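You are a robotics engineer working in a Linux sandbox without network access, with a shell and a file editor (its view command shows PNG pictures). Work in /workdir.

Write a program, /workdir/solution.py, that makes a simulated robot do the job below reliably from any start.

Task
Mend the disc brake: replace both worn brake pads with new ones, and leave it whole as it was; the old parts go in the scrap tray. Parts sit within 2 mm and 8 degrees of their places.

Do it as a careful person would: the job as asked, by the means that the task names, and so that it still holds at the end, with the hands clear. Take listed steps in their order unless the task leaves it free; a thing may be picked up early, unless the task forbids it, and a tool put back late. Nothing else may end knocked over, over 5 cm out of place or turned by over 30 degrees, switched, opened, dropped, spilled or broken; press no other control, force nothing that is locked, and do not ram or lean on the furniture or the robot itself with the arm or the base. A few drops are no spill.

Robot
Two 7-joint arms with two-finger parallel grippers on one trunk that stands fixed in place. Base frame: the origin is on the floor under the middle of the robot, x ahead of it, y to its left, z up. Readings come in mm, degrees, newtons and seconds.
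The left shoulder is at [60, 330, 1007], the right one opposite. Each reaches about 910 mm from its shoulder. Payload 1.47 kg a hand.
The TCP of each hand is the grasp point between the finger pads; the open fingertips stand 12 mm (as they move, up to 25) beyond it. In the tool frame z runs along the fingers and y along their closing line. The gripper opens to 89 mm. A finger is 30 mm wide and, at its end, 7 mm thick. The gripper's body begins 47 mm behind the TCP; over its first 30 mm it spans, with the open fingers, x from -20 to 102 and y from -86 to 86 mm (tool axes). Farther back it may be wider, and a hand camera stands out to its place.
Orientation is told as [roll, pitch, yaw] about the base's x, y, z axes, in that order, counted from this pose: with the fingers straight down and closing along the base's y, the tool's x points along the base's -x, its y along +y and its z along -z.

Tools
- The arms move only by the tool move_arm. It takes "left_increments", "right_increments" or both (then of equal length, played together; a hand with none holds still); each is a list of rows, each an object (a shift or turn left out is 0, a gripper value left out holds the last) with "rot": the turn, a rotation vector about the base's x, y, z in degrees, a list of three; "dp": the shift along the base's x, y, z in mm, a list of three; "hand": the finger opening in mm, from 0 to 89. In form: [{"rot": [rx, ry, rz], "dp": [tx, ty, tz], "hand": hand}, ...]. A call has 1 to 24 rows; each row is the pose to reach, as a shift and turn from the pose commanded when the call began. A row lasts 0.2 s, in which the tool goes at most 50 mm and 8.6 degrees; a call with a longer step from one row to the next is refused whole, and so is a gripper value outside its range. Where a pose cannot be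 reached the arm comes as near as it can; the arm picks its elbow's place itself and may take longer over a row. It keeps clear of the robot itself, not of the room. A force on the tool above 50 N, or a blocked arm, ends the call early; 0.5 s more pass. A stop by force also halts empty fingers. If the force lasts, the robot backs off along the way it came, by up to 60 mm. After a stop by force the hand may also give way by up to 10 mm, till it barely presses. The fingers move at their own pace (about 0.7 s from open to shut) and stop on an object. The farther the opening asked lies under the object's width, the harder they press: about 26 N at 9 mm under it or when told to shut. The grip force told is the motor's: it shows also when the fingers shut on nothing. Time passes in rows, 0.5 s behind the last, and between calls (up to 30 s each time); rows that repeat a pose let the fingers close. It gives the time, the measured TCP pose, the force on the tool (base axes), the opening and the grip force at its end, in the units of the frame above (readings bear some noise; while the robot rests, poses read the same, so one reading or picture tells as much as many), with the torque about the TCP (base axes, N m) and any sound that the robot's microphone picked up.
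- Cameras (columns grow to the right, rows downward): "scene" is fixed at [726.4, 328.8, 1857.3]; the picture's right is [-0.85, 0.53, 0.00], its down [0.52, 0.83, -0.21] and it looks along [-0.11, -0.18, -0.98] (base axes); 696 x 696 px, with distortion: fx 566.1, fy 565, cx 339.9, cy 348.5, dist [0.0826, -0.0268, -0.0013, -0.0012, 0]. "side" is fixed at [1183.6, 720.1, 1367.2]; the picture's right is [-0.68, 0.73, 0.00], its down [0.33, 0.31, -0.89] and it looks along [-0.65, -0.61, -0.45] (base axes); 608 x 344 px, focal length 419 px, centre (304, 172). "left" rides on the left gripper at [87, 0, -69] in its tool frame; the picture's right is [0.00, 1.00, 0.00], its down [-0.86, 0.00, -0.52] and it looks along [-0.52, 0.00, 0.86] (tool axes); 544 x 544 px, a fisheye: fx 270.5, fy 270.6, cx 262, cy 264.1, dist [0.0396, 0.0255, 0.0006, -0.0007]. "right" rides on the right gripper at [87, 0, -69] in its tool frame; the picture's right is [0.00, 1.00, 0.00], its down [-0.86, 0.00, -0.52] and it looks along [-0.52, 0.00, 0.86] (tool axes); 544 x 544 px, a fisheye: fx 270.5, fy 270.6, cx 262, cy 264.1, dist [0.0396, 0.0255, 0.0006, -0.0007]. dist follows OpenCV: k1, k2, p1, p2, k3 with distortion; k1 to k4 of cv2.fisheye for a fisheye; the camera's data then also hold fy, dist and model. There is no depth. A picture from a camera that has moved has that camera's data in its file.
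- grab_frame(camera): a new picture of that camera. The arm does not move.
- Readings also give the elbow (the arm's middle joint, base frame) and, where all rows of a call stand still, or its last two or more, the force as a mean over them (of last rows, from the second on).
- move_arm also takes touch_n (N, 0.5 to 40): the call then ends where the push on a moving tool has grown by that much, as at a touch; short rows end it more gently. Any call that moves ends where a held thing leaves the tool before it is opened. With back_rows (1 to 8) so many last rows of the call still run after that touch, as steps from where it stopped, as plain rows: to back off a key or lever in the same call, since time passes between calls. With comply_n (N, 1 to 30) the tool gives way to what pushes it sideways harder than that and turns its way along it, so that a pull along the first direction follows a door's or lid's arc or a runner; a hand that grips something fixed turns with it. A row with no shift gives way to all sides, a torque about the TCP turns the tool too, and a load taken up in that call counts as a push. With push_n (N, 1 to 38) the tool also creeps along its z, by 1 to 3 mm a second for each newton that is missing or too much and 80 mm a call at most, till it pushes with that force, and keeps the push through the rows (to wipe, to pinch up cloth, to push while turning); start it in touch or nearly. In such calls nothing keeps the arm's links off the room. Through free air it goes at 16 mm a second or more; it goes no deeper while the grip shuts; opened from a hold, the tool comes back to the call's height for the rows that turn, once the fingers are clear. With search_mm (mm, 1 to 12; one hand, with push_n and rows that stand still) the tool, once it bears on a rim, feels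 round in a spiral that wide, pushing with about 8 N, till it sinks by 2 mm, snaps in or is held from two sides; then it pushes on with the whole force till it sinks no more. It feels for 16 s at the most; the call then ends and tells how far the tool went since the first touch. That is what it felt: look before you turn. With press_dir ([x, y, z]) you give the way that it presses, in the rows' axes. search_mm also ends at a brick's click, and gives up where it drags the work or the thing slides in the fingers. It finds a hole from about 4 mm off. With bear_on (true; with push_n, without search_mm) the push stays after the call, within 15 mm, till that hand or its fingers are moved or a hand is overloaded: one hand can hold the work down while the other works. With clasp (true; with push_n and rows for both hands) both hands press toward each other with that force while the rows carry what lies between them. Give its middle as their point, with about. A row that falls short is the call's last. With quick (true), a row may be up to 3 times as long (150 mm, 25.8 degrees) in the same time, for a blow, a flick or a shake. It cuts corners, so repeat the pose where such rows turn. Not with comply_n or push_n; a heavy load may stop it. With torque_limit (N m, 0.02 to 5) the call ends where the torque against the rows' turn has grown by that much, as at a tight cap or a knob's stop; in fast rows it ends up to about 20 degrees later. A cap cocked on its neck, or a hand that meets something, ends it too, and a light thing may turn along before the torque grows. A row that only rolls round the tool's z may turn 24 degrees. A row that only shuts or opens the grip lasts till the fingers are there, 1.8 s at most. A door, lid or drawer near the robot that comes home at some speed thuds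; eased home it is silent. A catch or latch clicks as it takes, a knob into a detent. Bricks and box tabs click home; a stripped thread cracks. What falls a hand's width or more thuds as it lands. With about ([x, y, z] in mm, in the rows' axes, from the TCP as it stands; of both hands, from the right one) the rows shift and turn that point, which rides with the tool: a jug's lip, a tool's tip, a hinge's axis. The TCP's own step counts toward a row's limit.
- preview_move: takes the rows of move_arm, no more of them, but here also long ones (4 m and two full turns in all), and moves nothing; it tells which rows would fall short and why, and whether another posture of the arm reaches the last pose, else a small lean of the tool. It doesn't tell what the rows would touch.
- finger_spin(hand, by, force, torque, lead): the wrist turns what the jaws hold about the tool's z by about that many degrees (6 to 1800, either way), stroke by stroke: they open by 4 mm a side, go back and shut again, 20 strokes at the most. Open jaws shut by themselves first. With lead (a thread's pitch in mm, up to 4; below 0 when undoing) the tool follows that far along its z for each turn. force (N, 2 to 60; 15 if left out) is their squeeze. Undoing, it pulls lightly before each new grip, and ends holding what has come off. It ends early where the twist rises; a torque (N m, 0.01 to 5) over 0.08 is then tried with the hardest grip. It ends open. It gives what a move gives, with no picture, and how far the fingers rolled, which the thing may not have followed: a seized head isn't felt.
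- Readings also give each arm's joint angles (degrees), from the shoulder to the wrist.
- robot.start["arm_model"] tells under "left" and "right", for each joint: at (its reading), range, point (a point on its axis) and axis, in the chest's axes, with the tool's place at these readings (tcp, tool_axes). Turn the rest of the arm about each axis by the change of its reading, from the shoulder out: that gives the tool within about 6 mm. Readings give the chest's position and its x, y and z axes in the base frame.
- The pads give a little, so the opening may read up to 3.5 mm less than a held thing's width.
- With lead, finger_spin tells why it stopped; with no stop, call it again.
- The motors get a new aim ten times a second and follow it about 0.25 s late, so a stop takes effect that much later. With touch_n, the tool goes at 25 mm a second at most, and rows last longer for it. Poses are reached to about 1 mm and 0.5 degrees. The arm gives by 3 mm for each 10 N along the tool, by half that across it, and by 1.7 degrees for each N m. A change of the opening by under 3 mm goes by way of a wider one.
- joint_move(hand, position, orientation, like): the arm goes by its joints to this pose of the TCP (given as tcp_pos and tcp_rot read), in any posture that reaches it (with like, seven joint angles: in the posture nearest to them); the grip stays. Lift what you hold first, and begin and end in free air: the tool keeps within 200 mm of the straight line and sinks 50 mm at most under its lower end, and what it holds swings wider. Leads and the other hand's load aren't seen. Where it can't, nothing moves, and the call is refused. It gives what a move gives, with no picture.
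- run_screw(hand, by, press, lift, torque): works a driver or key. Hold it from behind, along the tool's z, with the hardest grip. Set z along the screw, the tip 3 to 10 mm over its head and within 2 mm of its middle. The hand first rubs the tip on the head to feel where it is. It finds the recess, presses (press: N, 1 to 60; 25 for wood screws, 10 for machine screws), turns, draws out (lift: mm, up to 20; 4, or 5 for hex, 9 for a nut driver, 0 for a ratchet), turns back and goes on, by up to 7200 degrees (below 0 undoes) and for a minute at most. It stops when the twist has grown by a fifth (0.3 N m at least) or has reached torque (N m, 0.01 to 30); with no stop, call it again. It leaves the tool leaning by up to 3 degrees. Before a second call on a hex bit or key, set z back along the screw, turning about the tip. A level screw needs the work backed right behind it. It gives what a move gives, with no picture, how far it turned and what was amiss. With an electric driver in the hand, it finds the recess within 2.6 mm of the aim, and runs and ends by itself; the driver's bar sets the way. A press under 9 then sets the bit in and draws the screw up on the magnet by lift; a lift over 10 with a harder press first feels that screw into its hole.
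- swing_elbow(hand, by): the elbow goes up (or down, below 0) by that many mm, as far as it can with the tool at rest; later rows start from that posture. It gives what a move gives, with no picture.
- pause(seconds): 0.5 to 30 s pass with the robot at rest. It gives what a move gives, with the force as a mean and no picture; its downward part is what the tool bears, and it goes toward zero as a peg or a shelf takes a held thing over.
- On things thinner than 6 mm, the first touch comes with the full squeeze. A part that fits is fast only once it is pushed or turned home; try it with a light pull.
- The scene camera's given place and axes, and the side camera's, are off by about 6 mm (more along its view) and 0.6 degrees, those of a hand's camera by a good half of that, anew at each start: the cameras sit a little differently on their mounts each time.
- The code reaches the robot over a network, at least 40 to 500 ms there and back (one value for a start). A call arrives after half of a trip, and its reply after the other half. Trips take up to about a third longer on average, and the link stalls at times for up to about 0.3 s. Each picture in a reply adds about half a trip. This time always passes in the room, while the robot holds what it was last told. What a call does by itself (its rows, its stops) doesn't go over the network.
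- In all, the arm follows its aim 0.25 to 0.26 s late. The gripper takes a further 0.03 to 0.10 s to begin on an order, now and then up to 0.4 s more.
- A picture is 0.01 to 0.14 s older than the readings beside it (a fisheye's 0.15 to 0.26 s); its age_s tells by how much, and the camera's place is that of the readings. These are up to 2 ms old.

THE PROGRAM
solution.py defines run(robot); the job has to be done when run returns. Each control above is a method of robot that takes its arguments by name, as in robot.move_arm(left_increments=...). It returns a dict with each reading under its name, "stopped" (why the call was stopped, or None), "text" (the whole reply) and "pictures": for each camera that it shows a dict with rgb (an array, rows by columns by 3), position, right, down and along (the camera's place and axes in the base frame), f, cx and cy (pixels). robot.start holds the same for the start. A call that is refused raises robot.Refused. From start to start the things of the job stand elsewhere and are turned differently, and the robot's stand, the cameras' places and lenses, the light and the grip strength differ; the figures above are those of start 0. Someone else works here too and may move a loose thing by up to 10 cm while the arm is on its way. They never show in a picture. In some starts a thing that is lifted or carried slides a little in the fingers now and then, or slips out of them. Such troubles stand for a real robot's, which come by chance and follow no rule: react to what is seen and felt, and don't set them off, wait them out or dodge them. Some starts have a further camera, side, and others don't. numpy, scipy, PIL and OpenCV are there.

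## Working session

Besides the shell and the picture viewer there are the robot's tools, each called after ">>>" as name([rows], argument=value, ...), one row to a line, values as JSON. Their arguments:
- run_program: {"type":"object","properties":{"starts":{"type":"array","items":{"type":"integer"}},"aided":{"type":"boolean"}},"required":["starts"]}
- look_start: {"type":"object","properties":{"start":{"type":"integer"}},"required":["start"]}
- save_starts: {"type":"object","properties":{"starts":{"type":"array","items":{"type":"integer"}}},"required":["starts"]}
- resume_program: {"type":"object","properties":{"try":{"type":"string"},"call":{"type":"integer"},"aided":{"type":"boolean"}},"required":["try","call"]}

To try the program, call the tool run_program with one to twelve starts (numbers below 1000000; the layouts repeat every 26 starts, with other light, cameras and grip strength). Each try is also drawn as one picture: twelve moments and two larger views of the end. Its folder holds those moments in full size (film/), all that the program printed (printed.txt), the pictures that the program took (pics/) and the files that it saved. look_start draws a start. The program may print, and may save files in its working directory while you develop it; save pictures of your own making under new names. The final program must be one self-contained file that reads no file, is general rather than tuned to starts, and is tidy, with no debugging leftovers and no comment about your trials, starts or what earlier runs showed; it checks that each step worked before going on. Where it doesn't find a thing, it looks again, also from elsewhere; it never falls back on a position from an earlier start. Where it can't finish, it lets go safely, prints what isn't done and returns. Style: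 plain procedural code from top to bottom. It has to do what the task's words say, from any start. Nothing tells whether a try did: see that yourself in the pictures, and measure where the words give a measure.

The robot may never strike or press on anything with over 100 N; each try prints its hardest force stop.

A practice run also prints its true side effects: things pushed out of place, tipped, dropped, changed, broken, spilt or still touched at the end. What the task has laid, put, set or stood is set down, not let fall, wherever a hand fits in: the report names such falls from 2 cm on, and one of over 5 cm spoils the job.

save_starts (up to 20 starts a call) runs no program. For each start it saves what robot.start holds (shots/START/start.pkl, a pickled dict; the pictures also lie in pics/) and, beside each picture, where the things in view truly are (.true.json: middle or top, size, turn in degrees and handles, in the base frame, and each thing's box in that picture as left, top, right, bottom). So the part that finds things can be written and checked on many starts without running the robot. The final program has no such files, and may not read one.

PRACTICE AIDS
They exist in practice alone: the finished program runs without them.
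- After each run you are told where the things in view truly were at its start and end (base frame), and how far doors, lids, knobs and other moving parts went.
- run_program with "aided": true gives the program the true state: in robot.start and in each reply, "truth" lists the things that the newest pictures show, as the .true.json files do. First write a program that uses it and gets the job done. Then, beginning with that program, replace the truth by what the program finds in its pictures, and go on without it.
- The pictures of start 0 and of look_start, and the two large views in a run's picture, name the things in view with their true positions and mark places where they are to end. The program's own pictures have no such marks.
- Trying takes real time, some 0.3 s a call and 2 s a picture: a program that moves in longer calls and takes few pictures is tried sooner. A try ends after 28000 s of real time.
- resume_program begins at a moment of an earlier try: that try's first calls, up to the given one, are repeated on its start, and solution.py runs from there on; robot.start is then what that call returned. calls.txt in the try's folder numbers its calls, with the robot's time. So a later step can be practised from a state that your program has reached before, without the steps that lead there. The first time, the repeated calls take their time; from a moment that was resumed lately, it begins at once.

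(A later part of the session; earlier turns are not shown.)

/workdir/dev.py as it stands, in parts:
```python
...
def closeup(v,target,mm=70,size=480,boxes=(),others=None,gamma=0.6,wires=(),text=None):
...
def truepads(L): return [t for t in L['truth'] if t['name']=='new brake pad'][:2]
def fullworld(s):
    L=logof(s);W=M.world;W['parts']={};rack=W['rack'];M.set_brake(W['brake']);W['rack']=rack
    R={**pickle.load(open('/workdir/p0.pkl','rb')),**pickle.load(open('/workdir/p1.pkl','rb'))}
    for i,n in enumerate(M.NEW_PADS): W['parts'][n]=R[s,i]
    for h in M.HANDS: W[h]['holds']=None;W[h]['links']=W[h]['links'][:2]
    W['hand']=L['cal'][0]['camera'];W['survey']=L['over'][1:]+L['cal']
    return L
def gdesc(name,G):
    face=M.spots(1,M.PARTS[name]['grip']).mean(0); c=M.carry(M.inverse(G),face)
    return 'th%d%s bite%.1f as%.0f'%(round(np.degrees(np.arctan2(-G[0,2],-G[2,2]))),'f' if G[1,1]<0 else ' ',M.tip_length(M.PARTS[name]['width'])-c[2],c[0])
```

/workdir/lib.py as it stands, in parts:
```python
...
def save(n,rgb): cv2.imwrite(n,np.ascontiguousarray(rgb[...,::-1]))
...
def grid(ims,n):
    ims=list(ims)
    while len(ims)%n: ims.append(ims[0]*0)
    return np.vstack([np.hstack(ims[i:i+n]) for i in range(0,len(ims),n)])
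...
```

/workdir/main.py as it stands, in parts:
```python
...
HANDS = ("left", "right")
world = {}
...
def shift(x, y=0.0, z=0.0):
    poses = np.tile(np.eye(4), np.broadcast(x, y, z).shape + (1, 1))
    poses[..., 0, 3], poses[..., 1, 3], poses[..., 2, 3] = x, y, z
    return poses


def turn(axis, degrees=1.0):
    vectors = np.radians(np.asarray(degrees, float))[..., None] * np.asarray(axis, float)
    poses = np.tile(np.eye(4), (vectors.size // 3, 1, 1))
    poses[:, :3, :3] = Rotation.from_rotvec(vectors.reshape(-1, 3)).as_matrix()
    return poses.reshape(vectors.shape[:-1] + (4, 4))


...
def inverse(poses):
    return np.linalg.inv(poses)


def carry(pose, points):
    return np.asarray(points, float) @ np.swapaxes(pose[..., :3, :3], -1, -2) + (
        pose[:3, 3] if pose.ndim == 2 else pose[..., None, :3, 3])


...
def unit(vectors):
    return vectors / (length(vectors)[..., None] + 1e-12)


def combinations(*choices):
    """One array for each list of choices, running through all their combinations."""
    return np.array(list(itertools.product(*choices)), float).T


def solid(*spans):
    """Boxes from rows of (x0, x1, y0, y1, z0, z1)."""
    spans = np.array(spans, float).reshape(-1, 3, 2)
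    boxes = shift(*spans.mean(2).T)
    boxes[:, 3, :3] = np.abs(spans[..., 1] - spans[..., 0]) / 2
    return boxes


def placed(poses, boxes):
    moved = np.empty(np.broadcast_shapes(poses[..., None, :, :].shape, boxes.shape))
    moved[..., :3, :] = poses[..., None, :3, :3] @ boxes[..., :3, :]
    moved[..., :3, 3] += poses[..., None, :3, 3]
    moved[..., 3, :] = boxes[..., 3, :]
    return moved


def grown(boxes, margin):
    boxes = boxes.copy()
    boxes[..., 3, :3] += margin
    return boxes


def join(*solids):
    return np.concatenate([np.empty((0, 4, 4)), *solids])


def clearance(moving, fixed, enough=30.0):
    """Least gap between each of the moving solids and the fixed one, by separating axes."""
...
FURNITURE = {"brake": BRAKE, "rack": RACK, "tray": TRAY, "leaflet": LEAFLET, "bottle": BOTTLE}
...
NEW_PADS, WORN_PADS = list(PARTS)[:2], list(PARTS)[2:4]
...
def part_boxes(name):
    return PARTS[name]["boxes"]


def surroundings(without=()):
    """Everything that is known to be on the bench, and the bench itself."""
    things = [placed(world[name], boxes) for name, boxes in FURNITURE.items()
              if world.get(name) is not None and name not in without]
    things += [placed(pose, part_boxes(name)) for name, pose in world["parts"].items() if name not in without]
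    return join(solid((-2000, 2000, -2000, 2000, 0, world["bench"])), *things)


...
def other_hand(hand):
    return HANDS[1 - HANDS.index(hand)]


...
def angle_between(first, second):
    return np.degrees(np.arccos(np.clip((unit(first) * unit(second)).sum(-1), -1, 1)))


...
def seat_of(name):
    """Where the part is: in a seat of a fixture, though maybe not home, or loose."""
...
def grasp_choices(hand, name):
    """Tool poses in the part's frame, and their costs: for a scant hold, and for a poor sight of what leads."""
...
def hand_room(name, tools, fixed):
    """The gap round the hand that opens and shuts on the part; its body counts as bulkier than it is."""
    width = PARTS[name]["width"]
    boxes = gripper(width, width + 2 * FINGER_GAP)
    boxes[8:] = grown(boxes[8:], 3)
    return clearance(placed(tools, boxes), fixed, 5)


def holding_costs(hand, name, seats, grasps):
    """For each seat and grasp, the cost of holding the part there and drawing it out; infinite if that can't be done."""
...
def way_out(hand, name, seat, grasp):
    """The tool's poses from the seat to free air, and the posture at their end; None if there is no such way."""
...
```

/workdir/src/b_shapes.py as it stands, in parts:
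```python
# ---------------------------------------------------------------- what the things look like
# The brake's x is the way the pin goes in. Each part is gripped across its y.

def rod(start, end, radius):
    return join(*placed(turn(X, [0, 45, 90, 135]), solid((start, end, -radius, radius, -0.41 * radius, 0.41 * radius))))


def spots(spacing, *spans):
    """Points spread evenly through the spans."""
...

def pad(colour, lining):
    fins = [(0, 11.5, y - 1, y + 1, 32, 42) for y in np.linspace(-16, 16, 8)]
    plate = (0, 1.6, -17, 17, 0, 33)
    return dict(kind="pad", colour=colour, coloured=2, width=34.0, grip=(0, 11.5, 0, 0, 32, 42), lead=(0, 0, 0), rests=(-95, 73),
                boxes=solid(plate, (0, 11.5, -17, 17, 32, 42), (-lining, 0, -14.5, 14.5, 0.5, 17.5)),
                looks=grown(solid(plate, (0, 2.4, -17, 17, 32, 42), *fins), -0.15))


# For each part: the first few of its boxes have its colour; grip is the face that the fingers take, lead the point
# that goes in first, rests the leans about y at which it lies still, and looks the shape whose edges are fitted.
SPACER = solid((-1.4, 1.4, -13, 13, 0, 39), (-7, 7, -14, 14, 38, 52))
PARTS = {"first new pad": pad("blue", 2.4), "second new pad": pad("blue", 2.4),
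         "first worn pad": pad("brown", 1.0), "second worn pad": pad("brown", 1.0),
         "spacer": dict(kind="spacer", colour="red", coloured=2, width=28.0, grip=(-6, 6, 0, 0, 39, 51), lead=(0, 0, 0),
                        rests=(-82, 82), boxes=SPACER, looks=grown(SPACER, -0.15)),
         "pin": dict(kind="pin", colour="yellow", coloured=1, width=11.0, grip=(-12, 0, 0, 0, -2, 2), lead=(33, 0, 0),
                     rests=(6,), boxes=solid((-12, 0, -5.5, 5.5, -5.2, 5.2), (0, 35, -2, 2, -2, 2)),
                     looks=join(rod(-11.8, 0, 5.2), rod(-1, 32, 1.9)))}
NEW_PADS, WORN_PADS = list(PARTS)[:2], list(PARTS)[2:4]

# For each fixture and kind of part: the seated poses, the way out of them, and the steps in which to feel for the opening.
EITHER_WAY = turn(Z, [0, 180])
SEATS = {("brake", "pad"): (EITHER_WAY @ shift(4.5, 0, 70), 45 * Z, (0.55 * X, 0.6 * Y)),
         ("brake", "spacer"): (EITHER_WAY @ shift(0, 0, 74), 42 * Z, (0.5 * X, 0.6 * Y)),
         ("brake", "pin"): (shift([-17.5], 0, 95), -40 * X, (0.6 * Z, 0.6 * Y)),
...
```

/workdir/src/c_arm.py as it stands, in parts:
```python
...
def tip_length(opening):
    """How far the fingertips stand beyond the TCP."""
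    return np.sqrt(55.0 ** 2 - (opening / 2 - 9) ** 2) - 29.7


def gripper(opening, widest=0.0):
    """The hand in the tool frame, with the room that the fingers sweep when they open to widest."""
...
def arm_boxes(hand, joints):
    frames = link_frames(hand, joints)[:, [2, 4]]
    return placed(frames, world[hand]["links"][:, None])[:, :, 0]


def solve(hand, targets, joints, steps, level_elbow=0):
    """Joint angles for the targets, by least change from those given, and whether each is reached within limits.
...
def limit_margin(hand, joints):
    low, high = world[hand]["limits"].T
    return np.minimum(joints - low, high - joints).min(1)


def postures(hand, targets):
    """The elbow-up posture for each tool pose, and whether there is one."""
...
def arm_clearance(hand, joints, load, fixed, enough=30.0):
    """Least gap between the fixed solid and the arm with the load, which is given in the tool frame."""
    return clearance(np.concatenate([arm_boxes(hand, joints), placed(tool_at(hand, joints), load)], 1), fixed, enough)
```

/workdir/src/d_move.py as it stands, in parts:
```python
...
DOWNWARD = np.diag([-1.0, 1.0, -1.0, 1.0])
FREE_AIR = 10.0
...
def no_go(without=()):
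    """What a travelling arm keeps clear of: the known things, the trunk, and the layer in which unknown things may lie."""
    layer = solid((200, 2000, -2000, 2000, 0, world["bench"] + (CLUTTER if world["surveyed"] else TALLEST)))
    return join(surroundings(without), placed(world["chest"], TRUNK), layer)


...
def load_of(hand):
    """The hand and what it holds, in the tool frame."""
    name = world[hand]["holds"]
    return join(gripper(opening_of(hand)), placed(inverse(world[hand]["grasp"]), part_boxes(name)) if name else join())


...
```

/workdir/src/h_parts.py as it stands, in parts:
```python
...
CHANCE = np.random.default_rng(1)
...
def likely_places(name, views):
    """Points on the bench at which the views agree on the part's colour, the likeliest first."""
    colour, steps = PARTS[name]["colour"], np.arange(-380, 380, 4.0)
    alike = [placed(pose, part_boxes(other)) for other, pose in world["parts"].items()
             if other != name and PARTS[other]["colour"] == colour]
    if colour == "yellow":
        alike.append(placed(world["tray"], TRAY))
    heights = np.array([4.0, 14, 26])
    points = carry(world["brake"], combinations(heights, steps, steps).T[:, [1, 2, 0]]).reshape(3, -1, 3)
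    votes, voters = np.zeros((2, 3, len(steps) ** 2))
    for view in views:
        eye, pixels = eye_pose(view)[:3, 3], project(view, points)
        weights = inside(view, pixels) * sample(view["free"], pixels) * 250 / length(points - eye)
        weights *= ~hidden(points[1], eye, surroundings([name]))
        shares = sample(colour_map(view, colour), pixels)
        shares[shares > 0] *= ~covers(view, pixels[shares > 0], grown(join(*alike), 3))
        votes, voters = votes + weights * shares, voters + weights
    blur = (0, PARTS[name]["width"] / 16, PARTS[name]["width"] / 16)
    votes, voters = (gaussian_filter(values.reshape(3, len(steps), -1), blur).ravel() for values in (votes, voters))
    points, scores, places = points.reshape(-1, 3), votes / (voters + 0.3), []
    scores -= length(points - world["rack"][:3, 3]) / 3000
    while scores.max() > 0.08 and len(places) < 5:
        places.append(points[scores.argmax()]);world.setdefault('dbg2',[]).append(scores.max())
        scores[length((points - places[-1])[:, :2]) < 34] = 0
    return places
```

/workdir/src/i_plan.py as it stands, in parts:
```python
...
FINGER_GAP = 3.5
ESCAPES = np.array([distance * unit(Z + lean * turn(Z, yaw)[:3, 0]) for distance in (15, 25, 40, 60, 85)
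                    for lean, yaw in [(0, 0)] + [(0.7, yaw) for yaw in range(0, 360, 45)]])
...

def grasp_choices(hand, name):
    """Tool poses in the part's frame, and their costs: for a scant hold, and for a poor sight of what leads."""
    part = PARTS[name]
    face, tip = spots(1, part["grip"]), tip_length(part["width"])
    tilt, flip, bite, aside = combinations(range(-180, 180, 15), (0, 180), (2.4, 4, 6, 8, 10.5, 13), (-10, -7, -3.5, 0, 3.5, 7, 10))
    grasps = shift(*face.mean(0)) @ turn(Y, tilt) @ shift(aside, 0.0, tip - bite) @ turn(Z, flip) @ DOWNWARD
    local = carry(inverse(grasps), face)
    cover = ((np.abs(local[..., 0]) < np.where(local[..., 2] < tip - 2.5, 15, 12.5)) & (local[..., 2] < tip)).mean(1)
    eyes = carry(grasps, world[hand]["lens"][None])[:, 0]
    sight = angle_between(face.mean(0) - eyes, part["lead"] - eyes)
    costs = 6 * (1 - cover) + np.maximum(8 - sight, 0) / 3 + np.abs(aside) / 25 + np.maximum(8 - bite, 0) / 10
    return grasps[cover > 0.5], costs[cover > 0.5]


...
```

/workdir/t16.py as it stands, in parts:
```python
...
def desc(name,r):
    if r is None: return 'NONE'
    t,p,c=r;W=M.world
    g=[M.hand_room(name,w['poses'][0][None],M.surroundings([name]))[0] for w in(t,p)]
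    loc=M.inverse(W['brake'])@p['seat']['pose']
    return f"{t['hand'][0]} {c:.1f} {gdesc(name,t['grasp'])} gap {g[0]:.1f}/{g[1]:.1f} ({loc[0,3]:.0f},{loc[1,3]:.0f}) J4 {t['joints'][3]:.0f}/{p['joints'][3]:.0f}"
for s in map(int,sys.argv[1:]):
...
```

View /workdir/v/a.png

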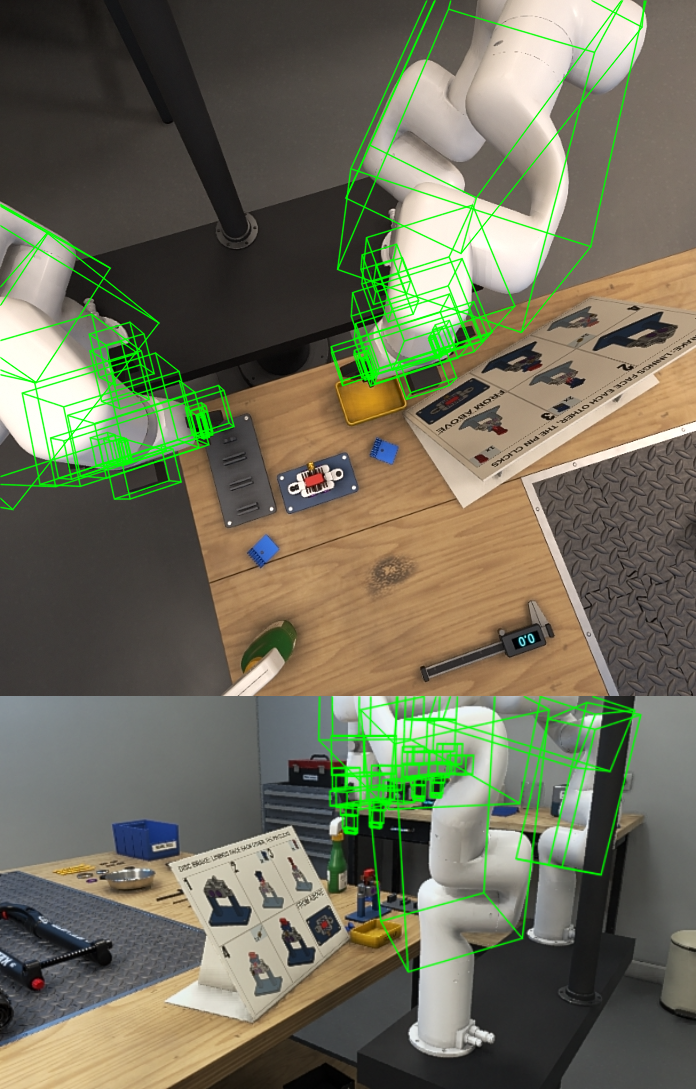

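```bash
cd /workdir && cat > t21.py <<'E'
from dev import *
import sys
from collections import Counter
for s in map(int,sys.argv[1:]):
  L=fullworld(s);W=M.world;h=W['hand']
  for i,name in enumerate(M.NEW_PADS):
    G,c=M.grasp_choices(h,name)
    room=M.hand_room(name,W['parts'][name]@G,M.surroundings([name]))
    hc=[M.holding_costs(k,name,[M.seat_of(name)],G)[0] for k in (h,M.other_hand(h))]
    wo=[sum(M.way_out(k,name,M.seat_of(name),g) is not None for g in G[np.isfinite(x)]) for k,x in zip((h,M.other_hand(h)),hc)]
    loc=M.inverse(W['brake'])@W['parts'][name]; hd=M.carry(loc,[5.7,0,37])
    b=room.argmax();blk=[n for n in list(M.FURNITURE)+list(W['parts']) if n!=name and M.hand_room(name,(W['parts'][name]@G[b])[None],M.placed(W[n],M.FURNITURE[n]) if n in M.FURNITURE else M.placed(W['parts'][n],M.part_boxes(n)))[0]<.3]
    print('%d.%d head(%.0f,%.0f,%.0f) dir%.0f'%(s,i,*hd,np.degrees(np.arctan2(loc[1,2],loc[0,2]))),'room',(room>.3).sum(),'max%.1f'%room.max(),'fin',[int(np.isfinite(x).sum()) for x in hc],'out',wo,' '.join(sorted(set(gdesc(name,g).split('bite')[0].strip()[2:] for g in G[room>.3]))),blk or '')
E
(OMP_NUM_THREADS=1 python3 t21.py $(seq 0 12) > o0 2>&1 &  OMP_NUM_THREADS=1 python3 t21.py $(seq 13 25) > o1 2>&1; wait); cat o0 o1
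```

```text
0.0 head(25,-66,14) dir27 room 0 max-2.7 fin [0, 0] out [0, 0]  ['brake']
0.1 head(57,37,7) dir27 room 14 max3.2 fin [0, 0] out [0, 0] 105 60f 75f 90 
1.0 head(-5,82,10) dir16 room 0 max-10.5 fin [0, 0] out [0, 0]  ['brake', 'tray']
1.1 head(-136,-174,14) dir-118 room 112 max3.7 fin [19, 82] out [19, 82] 105 105f 120 120f 135 135f 45f 60 60f 75 75f 90 90f 
2.0 head(-25,20,14) dir-37 room 0 max-5.4 fin [0, 0] out [0, 0]  ['brake']
2.1 head(-85,-181,11) dir-4 room 2 max0.4 fin [2, 2] out [2, 2] -75 -75f 
3.0 head(72,-126,6) dir163 room 17 max3.2 fin [17, 0] out [17, 0] 75 75f 90 
3.1 head(-88,-167,14) dir47 room 69 max5.0 fin [23, 55] out [23, 55] 105 105f 120 120f 135 45f 60f 75 75f 90 90f 
4.0 head(-90,71,6) dir77 room 20 max3.3 fin [20, 0] out [20, 0] 105f 120 120f 135 150 
4.1 head(-170,-87,7) dir145 room 48 max3.8 fin [16, 0] out [16, 0] -105 -105f -120f -135f -30 -45 -60 -60f -75 -75f -90 -90f 
5.0 head(-68,-54,6) dir5 room 0 max-0.5 fin [0, 0] out [0, 0]  ['rack', 'second worn pad']
5.1 head(5,-80,14) dir154 room 0 max-7.2 fin [0, 0] out [0, 0]  ['brake', 'rack']
6.0 head(-140,-192,8) dir-49 room 54 max3.2 fin [54, 19] out [54, 19] 105 105f 120 120f 135 135f 150 165 60f 75 75f 90 90f 
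6.1 head(77,-151,6) dir-16 room 19 max3.0 fin [17, 15] out [17, 15] 105f 120 120f 135 90f 
7.0 head(35,-118,11) dir95 room 0 max-3.1 fin [0, 0] out [0, 0]  ['brake', 'rack', 'spacer']
7.1 head(-87,30,6) dir10 room 18 max2.6 fin [18, 18] out [18, 18] 105f 120 120f 135 
8.0 head(18,-48,13) dir-169 room 0 max-2.7 fin [0, 0] out [0, 0]  ['brake', 'bottle']
8.1 head(-106,36,6) dir-151 room 46 max2.7 fin [20, 46] out [20, 46] 105 105f 45f 60 60f 75 75f 90 90f 
9.0 head(-174,-136,9) dir137 room 35 max2.5 fin [35, 19] out [35, 19] 105 105f 120 120f 135 135f 150 60f 75 75f 90 90f 
9.1 head(-122,-5,6) dir180 room 39 max3.5 fin [39, 39] out [39, 39] 105 45f 60 60f 75 75f 90 
10.0 head(-5,-72,15) dir11 room 0 max-5.1 fin [0, 0] out [0, 0]  ['brake', 'rack']
10.1 head(-108,34,7) dir85 room 70 max3.6 fin [34, 70] out [34, 70] 105 105f 120 120f 135 150 60f 75 75f 90 90f 
11.0 head(-32,-190,7) dir-70 room 67 max4.7 fin [41, 67] out [41, 67] 105 105f 120 120f 135 135f 150 150f 165 60f 75f 90 90f 
11.1 head(44,-136,11) dir-76 room 0 max-0.4 fin [0, 0] out [0, 0]  
12.0 head(73,-114,6) dir175 room 17 max2.9 fin [15, 0] out [15, 0] 75 75f 90 
12.1 head(-45,112,6) dir162 room 1 max1.4 fin [1, 1] out [1, 1] 45f 
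13.0 head(-127,49,6) dir92 room 68 max3.5 fin [68, 68] out [68, 68] 105 105f 120 120f 135 150 60f 75 75f 90 90f 
13.1 head(44,-63,11) dir76 room 0 max-1.3 fin [0, 0] out [0, 0]  
14.0 head(-25,98,6) dir76 room 15 max3.4 fin [12, 15] out [12, 15] 105 90f 
14.1 head(-47,-83,15) dir24 room 0 max-3.5 fin [0, 0] out [0, 0]  ['rack']
15.0 head(-25,115,7) dir-129 room 0 max-1.0 fin [0, 0] out [0, 0]  ['brake', 'leaflet']
15.1 head(85,-135,7) dir-64 room 5 max2.8 fin [5, 3] out [5, 3] 105 120 
16.0 head(-38,-78,14) dir-75 room 10 max2.7 fin [10, 4] out [10, 4] 45f 60 60f 75 75f 
16.1 head(21,84,6) dir-87 room 0 max-13.4 fin [0, 0] out [0, 0]  ['brake', 'leaflet', 'first worn pad', 'spacer', 'pin']
17.0 head(-87,-5,5) dir-56 room 2 max1.4 fin [2, 2] out [2, 2] 120 135 
17.1 head(-7,-71,13) dir-175 room 0 max-6.0 fin [0, 0] out [0, 0]  ['brake', 'rack']
18.0 head(9,-63,45) dir-19 room 0 max-9.2 fin [0, 0] out [0, 0]  ['brake', 'rack']
18.1 head(-132,-181,11) dir33 room 28 max1.8 fin [27, 28] out [27, 28] 105 105f 120 120f 135 45f 60 60f 75 75f 90 90f 
19.0 head(-132,33,6) dir20 room 63 max3.4 fin [0, 29] out [0, 29] 105 105f 120 120f 135 150 75 75f 90 90f 
19.1 head(-85,-35,7) dir174 room 28 max3.1 fin [20, 28] out [20, 28] 45f 60 60f 75 75f 90 
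20.0 head(-15,-61,14) dir-15 room 0 max-8.6 fin [0, 0] out [0, 0]  ['brake', 'rack', 'pin']
20.1 head(89,-36,6) dir-84 room 0 max-4.5 fin [0, 0] out [0, 0]  ['brake', 'bottle']
21.0 head(130,5,6) dir21 room 37 max2.7 fin [0, 2] out [0, 2] 105 120 45f 60 60f 75 75f 90 90f 
21.1 head(73,-78,7) dir-111 room 12 max3.3 fin [0, 11] out [0, 11] 45f 60 60f 
22.0 head(75,64,6) dir-83 room 0 max-4.2 fin [0, 0] out [0, 0]  ['brake']
22.1 head(-91,-168,15) dir41 room 101 max5.0 fin [36, 58] out [36, 58] 105 105f 120 120f 135 45f 60 60f 75 75f 90 90f 
23.0 head(-117,-92,14) dir-96 room 20 max1.0 fin [10, 4] out [10, 4] 105 105f 120 120f 135 150 60 60f 
23.1 head(-82,-61,9) dir146 room 0 max-0.2 fin [0, 0] out [0, 0]  ['first new pad']
24.0 head(81,-79,7) dir-147 room 36 max3.7 fin [10, 16] out [6, 12] 105 105f 90 90f 
24.1 head(-18,117,6) dir-10 room 19 max2.5 fin [0, 19] out [0, 19] 105 105f 120 120f 135 150 
25.0 head(8,-140,35) dir9 room 168 max5.0 fin [93, 54] out [93, 54] -15 -15f -30 -30f -45 -45f -60 -60f -75 -75f -90f 
25.1 head(-89,-184,6) dir-121 room 0 max-1.3 fin [0, 0] out [0, 0]  ['rack']
```

```bash
cd /workdir && cat > t22.py <<'E'
from dev import *
import sys
ims=[]
for a in sys.argv[1:]:
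    s,i=map(int,a.split('.'));L=fullworld(s);W=M.world;name=M.NEW_PADS[i]
    c=M.carry(W['parts'][name],[2,0,21])
    k=min((0,1),key=lambda k:np.linalg.norm(np.array(truepads(L)[k]['centre'])-c))
    vs=L['pad%d'%k]; v=max(vs,key=lambda v:M.unit(v['given'][:3,3]-c)[2])
    ims.append(closeup(v,c,130,300,gamma=0.7,text=a))
save('v/a.png',grid(ims,5))
E
OMP_NUM_THREADS=1 python3 t22.py 0.0 1.0 2.0 5.0 5.1 7.0 8.0 10.0 11.1 13.1 14.1 15.0 16.1 17.1 18.0 20.0 20.1 22.0 23.1 25.1
```

```text
(no output)
```

View /workdir/v/a.png

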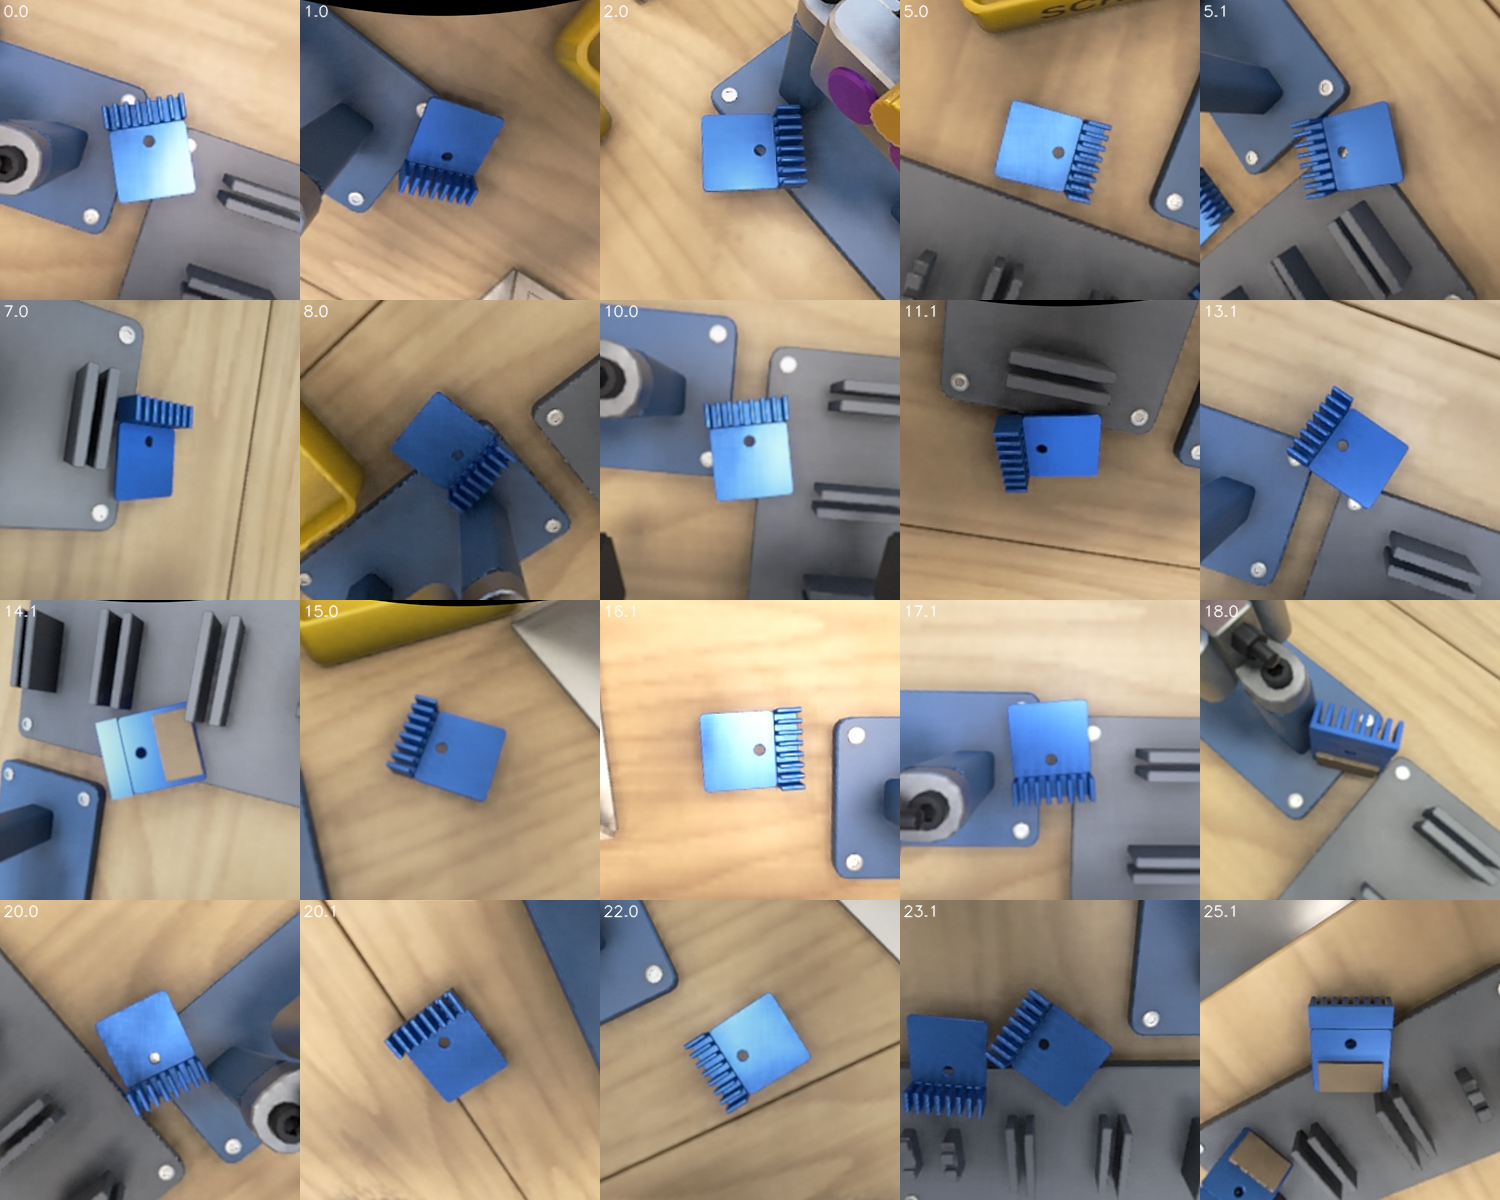

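```bash
cd /workdir && python3 - <<'E'
p='src/b_shapes.py';s=open(p).read()
old=s[s.index("def pad(colour, lining):"):s.index("NEW_PADS, WORN_PADS")]
new='''def pad(colour, lining):
    plate, head = (0, 1.6, -17, 17, 0, 33), (0, 11.5, -17, 17, 32, 42)
    fins = [(0, 11.5, y - 1, y + 1, 32, 42) for y in np.linspace(-16, 16, 8)]
    grips = join(solid(head), placed(turn(X, 90), solid((2.5, 11.5, 32, 42, -11, 11))),
                 placed(turn(Z, -90), solid((-11, 11, 0, 11.5, 32, 42))), solid((0, 1.6, -17, 17, 12, 26)),
                 placed(turn(X, 90), solid((-1, 1.6, 0, 42, -8, 8))))
    return dict(kind="pad", colour=colour, coloured=2, grips=grips, lead=(0, 0, 0), rests=(-95, 73),
                boxes=solid(plate, head, (-lining, 0, -14.5, 14.5, 0.5, 17.5)),
                looks=grown(solid(plate, (0, 2.4, -17, 17, 32, 42), *fins), -0.15))


# For each part: the first few of its boxes have its colour; grips are the blocks that the fingers may take across
# their y, the best first; lead is the point that goes in first, rests the leans about y at which the part lies
# still, and looks the shape whose edges are fitted.
SPACER = solid((-1.4, 1.4, -13, 13, 0, 39), (-7, 7, -14, 14, 38, 52))
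PIN = solid((-12, 0, -5.5, 5.5, -5.2, 5.2), (0, 35, -2, 2, -2, 2))
PARTS = {"first new pad": pad("blue", 2.4), "second new pad": pad("blue", 2.4),
         "first worn pad": pad("brown", 1.0), "second worn pad": pad("brown", 1.0),
         "spacer": dict(kind="spacer", colour="red", coloured=2, lead=(0, 0, 0), rests=(-82, 82), boxes=SPACER,
                        grips=join(solid((-6, 6, -14, 14, 39, 51)), placed(turn(Z, 90), solid((-11, 11, -7, 7, 39, 51)))),
                        looks=grown(SPACER, -0.15)),
         "pin": dict(kind="pin", colour="yellow", coloured=1, lead=(33, 0, 0), rests=(6,), boxes=PIN,
                     grips=solid((-12, 0, -5.5, 5.5, -2, 2)), looks=join(rod(-11.8, 0, 5.2), rod(-1, 32, 1.9)))}
'''
s=s.replace(old,new).replace("# The brake's x is the way the pin goes in. Each part is gripped across its y.","# The brake's x is the way the pin goes in.")
open(p,'w').write(s)

p='src/i_plan.py';s=open(p).read()
old=s[s.index("def grasp_choices(hand, name):"):]
new='''def hand_at(tool, width):
    """The room that the hand takes as it opens and shuts on this width; its body counts as bulkier than it is."""
    boxes = gripper(width, width + 2 * FINGER_GAP)
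    boxes[8:] = grown(boxes[8:], 3)
    return placed(tool, boxes)


def make_grasps(tools, width, costs):
    """Records of the tool's pose and the hand's room in the part's frame, the width gripped and the cost."""
    boxes = hand_at(tools, width)
    grasps = np.zeros(len(tools), [("tool", float, (4, 4)), ("room", float, boxes.shape[1:]), ("width", float), ("cost", float)])
    grasps["tool"], grasps["room"], grasps["width"], grasps["cost"] = tools, boxes, width, costs
    return grasps


def grasp_choices(hand, name):
    """Ways to grip the part. A scant hold costs, and so does a poor sight of the end that leads."""
    part, choices = PARTS[name], []
    tilt, flip, bite, aside = combinations(range(-180, 180, 15), (0, 180), (1, 2.4, 4, 6, 8, 10.5, 13), (-10, -7, -3.5, 0, 3.5, 7, 10))
    for rank, grip in enumerate(part["grips"]):
        frame, (depth, half, height) = np.vstack([grip[:3], [0, 0, 0, 1]]), grip[3, :3]
        tip = tip_length(2 * half)
        tools = frame @ turn(Y, tilt) @ shift(aside, 0.0, tip - bite) @ turn(Z, flip) @ DOWNWARD
        local = carry(inverse(tools) @ frame, spots(1, (-depth, depth, 0, 0, -height, height)))
        cover = ((np.abs(local[..., 0]) < np.where(local[..., 2] < tip - 2.5, 15, 12.5)) & (local[..., 2] < tip)).mean(1)
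        eyes = carry(tools, world[hand]["lens"][None])[:, 0]
        sight = angle_between(frame[:3, 3] - eyes, part["lead"] - eyes)
        costs = rank + 6 * (1 - cover) + np.maximum(8 - sight, 0) / 3 + np.abs(aside) / 25 + np.maximum(8 - bite, 0) / 10
        usable = (cover > 0.5) & (clearance(placed(tools, gripper(2 * half + 2, 2 * half + 8)), part["boxes"]) > 0.8)
        choices.append(make_grasps(tools[usable], 2 * half, costs[usable]))
    return np.concatenate(choices)


def between_fingers(way, tool):
    """The way without its share along the fingers' closing line."""
    return way - tool[..., :3, 1] * (way * tool[..., :3, 1]).sum(-1, keepdims=True)


def holding_costs(hand, name, seats, grasps):
    """For each seat and grasp, the cost of holding the part there and drawing it out; infinite if that can't be done."""
    fixed, costs = surroundings([name]), np.full((len(seats), len(grasps)), np.inf)
    poses, outs = (np.array([seat[key] for seat in seats]).reshape(shape) for key, shape in (("pose", (-1, 4, 4)), ("out", (-1, 3))))
    pairs = np.argwhere(poses[:, 2, :3] @ grasps["tool"][:, :3, 2].T < -0.35)
    for some in np.array_split(pairs, len(pairs) // 2000 + 1):
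        s, g = some.T
        gaps = np.full(len(s), np.inf)
        for share, things in ((0, fixed[:1]), (0, fixed), (1, fixed), (0.5, fixed), (0.2, fixed)):
            ways = between_fingers(outs[s], poses[s] @ grasps["tool"][g])
            gaps = np.minimum(gaps, clearance(placed(shift(*share * ways.T) @ poses[s], grasps["room"][g]), things, 5))
            s, g, gaps = s[gaps > 0.3], g[gaps > 0.3], gaps[gaps > 0.3]
        if len(s):
            tools = poses[s] @ grasps["tool"][g]
            joints, reached = postures(hand, tools)
            reached &= solve(hand, shift(*(outs[s] + ESCAPES[0]).T) @ tools, joints, 5)[1]
            arm_gaps = clearance(arm_boxes(hand, joints), no_go([name]), 40)
            cost = (3 / (gaps + 0.3) + 20 / np.maximum(arm_gaps, 1) + (angle_between(tools[:, :3, 2], -Z) / 45) ** 2
                    + 8 / (np.maximum(limit_margin(hand, joints), 0) + 4))
            costs[s, g] = np.where(reached & (arm_gaps > FREE_AIR + 4), cost, np.inf)
    return costs


def way_out(hand, name, seat, grasp):
    """The tool's poses from the seat to free air, with or without the part, and the posture at their end; or None."""
    fixed, held = surroundings([name]), placed(inverse(grasp["tool"]), part_boxes(name))
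    home, opened = seat["pose"] @ grasp["tool"], gripper(grasp["width"] + 2 * FINGER_GAP)
    start = shift(*between_fingers(seat["out"], home)) @ home
    ends = shift(*ESCAPES.T) @ start
    joints, free = solve(hand, ends, np.repeat(postures(hand, start[None])[0], len(ends), 0), 8)
    left_behind = placed(seat["pose"], part_boxes(name))
    free &= arm_clearance(hand, joints, join(hand_at(np.eye(4), grasp["width"]), held), no_go([name])) > FREE_AIR + 1
    free &= clearance(placed(ends, opened), left_behind) > FREE_AIR + 1
    drawn_out = placed(shift(*np.outer(start[:3, 3] - home[:3, 3], [0, 0.3, 0.6, 1])) @ home, held)
    gaps = clearance(drawn_out, fixed)
    free &= seat["place"] != "bench" or gaps.min() > min(gaps[0], 0) - 1
    for share in (0.05, 0.12, 0.25, 0.45, 0.7):
        tools = shift(*share * ESCAPES.T) @ start
        free &= clearance(hand_at(tools, grasp["width"]), fixed) > 1
        free &= clearance(placed(tools, held), fixed) > min(gaps[-1], 1) - 0.5
        free &= clearance(placed(tools, opened), left_behind) > 2
    if not free.any():
        return None
    return dict(hand=hand, seat=seat, grasp=grasp, poses=[home, start, ends[free.argmax()]], joints=joints[free.argmax()])


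def best_transfer(hand, name, seats, whim=0.0):
    """The way by which to take the part (None if it is held), the way by which to put it in a seat, and the cost."""
    held = world[hand]["holds"] == name
    if held:
        grasps, costs = world[hand]["grasp"][None], np.zeros(1)
    else:
        grasps = grasp_choices(hand, name)
        costs = grasps["cost"] + holding_costs(hand, name, [seat_of(name)], grasps)[0] + whim * CHANCE.random(len(grasps))
        usable = np.argsort(costs)[:min(np.isfinite(costs).sum(), 20000 // (len(seats) + 1))]
        grasps, costs = grasps[usable], costs[usable]
    table = holding_costs(hand, name, seats, grasps) + costs
    table += (np.array([seat["cost"] for seat in seats]) + whim * CHANCE.random(len(seats)))[:, None]
    for _ in range(40):
        if not np.isfinite(table).any():
            break
        s, g = np.unravel_index(table.argmin(), table.shape)
        taking = None if held else way_out(hand, name, seat_of(name), grasps[g])
        putting = way_out(hand, name, seats[s], grasps[g])
        if putting and (held or taking):
            return taking, putting, table[s, g]
        table[s if held or taking else slice(None), g] = np.inf
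    return None


def with_onward_costs(name, seats, goals):
    """Those of the seats from which one of the goals can be reached, each with that cost added."""
    onward = np.full(len(seats), np.inf)
    for hand in HANDS:
        grasps = grasp_choices(hand, name)
        costs = grasps["cost"] + (holding_costs(hand, name, goals, grasps) + [[goal["cost"]] for goal in goals]).min(0)
        usable = np.isfinite(costs)
        table = holding_costs(hand, name, seats, grasps[usable]) + costs[usable] + 3 * (hand != world["hand"])
        onward = np.minimum(onward, table.min(1, initial=np.inf))
    return [dict(seat, cost=seat["cost"] + cost) for seat, cost in zip(seats, onward) if np.isfinite(cost)]
'''
s=s.replace(old,new)
open(p,'w').write(s)
p='src/h_parts.py';s=open(p).read()
s=s.replace('''blur = (0, PARTS[name]["width"] / 16, PARTS[name]["width"] / 16)''','''blur = part_boxes(name)[0, 3, 1] / 8 * np.array([0, 1, 1])''')
open(p,'w').write(s)
p='src/d_move.py';s=open(p).read()
s=s.replace('''placed(inverse(world[hand]["grasp"]), part_boxes(name))''','''placed(inverse(world[hand]["grasp"]["tool"]), part_boxes(name))''')
open(p,'w').write(s)
p='dev.py';s=open(p).read()
s=s[:s.index("def gdesc")]+'''    
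def gdesc(name,g):
    gr=M.PARTS[name]['grips'];T=g['tool']
    ks=[k for k in range(len(gr)) if abs(2*gr[k,3,1]-g['width'])<.01]
    k=min(ks,key=lambda k:np.linalg.norm(M.carry(M.inverse(T),gr[k,:3,3])-[0,0,20]))
    G=M.inverse(np.vstack([gr[k,:3],[0,0,0,1]]))@T;c=M.inverse(G)[:3,3]
    return 'g%d th%d%s b%.0f a%.0f'%(k,round(np.degrees(np.arctan2(-G[0,2],-G[2,2]))),'f' if G[1,1]<0 else '',M.tip_length(g['width'])-c[2],c[0])
def truefurniture(L):
    W=M.world
    for t in L['truth']:
        if t['name']=='scrap tray': W['tray']=M.shift(*t['centre'][:2],820.)@M.turn(M.Z,t['yaw'])
'''
open(p,'w').write(s)
s=open('t16.py').read()
s=s.replace("M.hand_room(name,w['poses'][0][None],M.surroundings([name]))[0]","M.clearance(M.hand_at(w['poses'][0][None],w['grasp']['width']),M.surroundings([name]),5)[0]").replace("L=fullworld(s);","L=fullworld(s);truefurniture(L);").replace(" J4 {t['joints'][3]:.0f}/{p['joints'][3]:.0f}","")
open('t16.py','w').write(s)
E
./mk.sh; (OMP_NUM_THREADS=1 python3 t16.py $(seq 0 12) > o0 2>&1 &  OMP_NUM_THREADS=1 python3 t16.py $(seq 13 25) > o1 2>&1; wait); cat o0 o1 | cut -c1-190
```

```text
0.0 r (-9,-83,12) xz1.0 zz-0.1: via(29) r 15.6 g1 th105f b1 a0 gap 3.7/2.1 (101,-137) | r 8.1 g0 th45f b4 a-10 gap 1.6/5.0 (-40,-125) t6
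0.1 r (25,21,18) xz0.9 zz-0.4: via(20) NONE |  t11
1.0 r (-40,70,11) xz1.0 zz-0.2: via(38) r 19.4 g1 th105 b4 a-10 gap 2.1/1.8 (-131,6) | via(38) r 15.3 g1 th90f b4 a0 gap 2.3/2.3 (101,-137) | r 9.5 g0 th45f b4 a-10 gap 1.6/5.0 (-40,-125) t1
1.1 r (-118,-141,13) xz1.0 zz-0.1: via(19) NONE |  t15
2.0 r (-55,42,12) xz1.0 zz-0.1: via(34) NONE |  t6
2.1 r (-122,-180,6) xz-0.9 zz0.3: via(17) r 13.8 g0 th-75 b1 a7 gap 1.6/5.0 (-150,16) | r 6.5 g0 th-30 b4 a-10 gap 2.3/5.0 (-39,-125) t10
3.0 l (108,-136,3) xz1.0 zz-0.1: via(61) l 13.3 g0 th90 b2 a3 gap 2.6/3.2 (-68,-5) | l 7.9 g0 th45f b4 a-10 gap 1.6/5.0 (-40,-125) t5
3.1 l (-113,-193,3) xz1.0 zz0.1: via(58) l 13.2 g0 th90 b2 a3 gap 3.5/3.2 (-68,-5) | l 7.9 g0 th45f b4 a-10 gap 1.6/5.0 (-84,-125) t9
4.0 r (-98,34,4) xz1.0 zz-0.1: via(28) r 14.1 g0 th105f b2 a7 gap 2.8/3.1 (-115,15) | r 8.1 g0 th45f b4 a-10 gap 1.6/5.0 (-84,-125) t5
4.1 r (-139,-108,9) xz-1.0 zz0.1: via(18) r 14.3 g0 th-75f b1 a-4 gap 2.5/5.0 (-145,45) | r 6.7 g0 th-30 b4 a-10 gap 2.3/5.0 (-39,-125) t10
5.0 r (-105,-57,5) xz1.0 zz-0.1: via(14) NONE |  t6
5.1 r (39,-96,12) xz1.0 zz-0.1: via(12) NONE |  t10
6.0 r (-164,-164,16) xz0.9 zz-0.4: via(35) r 14.3 g0 th90f b2 a-7 gap 2.1/3.5 (-131,-15) | r 8.2 g0 th45f b4 a-10 gap 1.6/5.0 (-40,-125) t6
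6.1 r (41,-140,4) xz1.0 zz-0.1: via(43) r 14.4 g0 th105f b2 a7 gap 2.5/3.1 (-131,-15) | r 8.4 g0 th45f b4 a-10 gap 1.6/5.0 (-84,-125) t12
7.0 r (36,-155,8) xz0.9 zz-0.0: via(30) r 17.7 g1 th75f b1 a-0 gap 4.0/2.1 (111,-155) | r 10.4 g0 th45f b1 a-10 gap 1.2/5.0 (-40,-125) t6
7.1 r (-124,23,5) xz1.0 zz-0.1: via(38) r 14.4 g0 th105f b2 a7 gap 2.5/3.1 (-131,-15) | r 8.4 g0 th45f b4 a-10 gap 1.6/5.0 (-84,-125) t12
8.0 r (55,-41,8) xz1.0 zz-0.0: via(47) NONE |  t6
8.1 r (-73,54,4) xz1.0 zz-0.1: via(32) NONE |  t9
9.0 r (-147,-160,15) xz0.9 zz-0.3: via(23) r 15.0 g1 th90f b2 a0 gap 1.5/3.9 (101,-137) | r 7.9 g0 th45f b4 a-10 gap 1.6/5.0 (-40,-125) t6
9.1 r (-85,-6,4) xz1.0 zz-0.1: r 8.2 g0 th45f b4 a-10 gap 1.4/5.0 (-84,-125) t7
10.0 r (-42,-79,12) xz1.0 zz-0.1: via(9) r 19.5 g1 th105f b1 a0 gap 1.7/2.1 (96,-75) | r 11.0 g0 th60 b2 a7 gap 1.3/5.0 (-40,-125) t6
10.1 r (-111,-3,4) xz1.0 zz-0.1: via(27) r 13.4 g0 th90 b2 a3 gap 3.1/3.2 (-129,1) | r 8.1 g0 th45f b4 a-10 gap 1.6/5.0 (-84,-125) t11
11.0 r (-45,-157,17) xz0.9 zz-0.4: via(6) l 17.2 g0 th75f b4 a-10 gap 2.6/1.8 (101,-46) | r 10.4 g0 th45f b1 a-10 gap 1.2/5.0 (-40,-125) t6
11.1 r (33,-100,8) xz0.9 zz-0.1: via(15) l 18.5 g1 th105f b1 a4 gap 5.0/3.0 (90,-134) | l 7.8 g0 th45f b4 a-10 gap 1.6/5.0 (-84,-125) t12
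12.0 r (111,-117,4) xz1.0 zz-0.1: via(27) r 13.8 g0 th90 b2 a7 gap 2.6/3.5 (-101,74) | r 7.9 g0 th45f b4 a-10 gap 1.6/5.0 (-40,-125) t7
12.1 r (-9,100,4) xz1.0 zz-0.1: r 9.0 g0 th45f b2 a-10 gap 1.4/5.0 (-84,-125) t7
13.0 r (-126,11,4) xz1.0 zz-0.1: via(45) r 14.4 g0 th90 b2 a7 gap 3.2/3.5 (-69,25) | r 9.0 g0 th45f b4 a-10 gap 1.6/5.0 (-40,-125) t6
13.1 r (33,-99,9) xz0.9 zz-0.1: via(29) NONE |  t10
14.0 r (-34,62,13) xz0.9 zz-0.3: via(35) r 13.9 g0 th105 b2 a-4 gap 3.1/2.5 (-131,-15) | r 8.1 g0 th45f b4 a-10 gap 1.6/5.0 (-40,-125) t5
14.1 r (-80,-98,8) xz-0.9 zz0.3: via(33) NONE |  t10
15.0 r (-2,144,4) xz1.0 zz-0.1: via(30) r 18.6 g1 th90f b4 a0 gap 2.4/2.3 (-150,16) | l 9.8 g0 th45f b2 a-10 gap 1.4/5.0 (-40,-125) t6
15.1 r (68,-101,4) xz1.0 zz-0.1: via(38) r 20.1 g0 th105 b1 a4 gap 2.1/2.7 (-150,16) | l 9.8 g0 th45f b2 a-10 gap 1.4/5.0 (-84,-125) t11
16.0 r (-48,-42,12) xz1.0 zz-0.1: l 11.3 g0 th60 b2 a10 gap 2.7/5.0 (-40,-125) t1
16.1 r (19,122,4) xz1.0 zz-0.1: via(17) NONE |  t4
17.0 r (-108,26,3) xz1.0 zz-0.1: via(42) r 17.2 g0 th120 b2 a-10 gap 1.4/3.2 (-120,-27) | r 9.1 g0 th45f b4 a-10 gap 1.6/5.0 (-40,-125) t5
17.1 r (31,-68,11) xz1.0 zz-0.1: via(32) r 20.3 g1 th75 b1 a0 gap 1.1/2.1 (-109,13) | l 8.1 g0 th45f b4 a-10 gap 1.6/5.0 (-84,-125) t10
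18.0 l (1,-64,8) xz-0.1 zz1.0: l 5.7 g2 th0f b13 a-4 gap 1.9/5.0 (-83,-125) t1
18.1 l (-164,-200,5) xz1.0 zz0.0: via(22) NONE |  t4
19.0 r (-167,21,4) xz1.0 zz-0.1: via(34) r 18.4 g1 th105 b4 a-10 gap 1.7/1.8 (-150,17) | r 9.0 g0 th45f b2 a-10 gap 1.4/5.0 (-40,-125) t6
19.1 r (-48,-39,4) xz1.0 zz-0.1: l 8.0 g0 th45f b4 a-10 gap 1.4/5.0 (-84,-125) t7
20.0 r (-51,-52,12) xz1.0 zz-0.1: via(43) NONE |  t6
20.1 r (85,1,4) xz1.0 zz-0.1: via(23) NONE |  t11
21.0 r (95,-8,4) xz1.0 zz-0.1: via(12) NONE |  t6
21.1 r (86,-44,4) xz1.0 zz-0.1: via(9) NONE |  t11
22.0 r (70,101,3) xz1.0 zz-0.1: via(8) NONE |  t5
22.1 r (-119,-190,5) xz1.0 zz0.1: via(7) NONE |  t9
23.0 l (-112,-56,8) xz1.0 zz-0.0: l 11.4 g0 th60 b4 a10 gap 0.6/5.0 (-40,-125) t1
23.1 l (-52,-82,14) xz1.0 zz-0.3: l 11.8 g0 th45f b1 a-10 gap 0.9/5.0 (-84,-125) t1
24.0 r (113,-58,5) xz1.0 zz-0.1: via(8) r 16.6 g0 th90f b2 a0 gap 2.7/2.0 (105,-80) | r 10.0 g0 th60 b4 a10 gap 1.7/5.0 (-40,-125) t6
24.1 r (-55,123,5) xz1.0 zz-0.1: via(8) NONE |  t10
25.0 r (-17,-144,8) xz-0.6 zz0.8: r 6.5 g0 th-30f b4 a0 gap 3.5/5.0 (-39,-125) t1
25.1 r (-69,-152,10) xz-1.0 zz0.1: via(34) r 15.5 g3 th-90 b1 a4 gap 1.0/2.8 (-131,-15) | r 6.6 g0 th-30 b4 a-10 gap 2.3/5.0 (-83,-125) t7
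```

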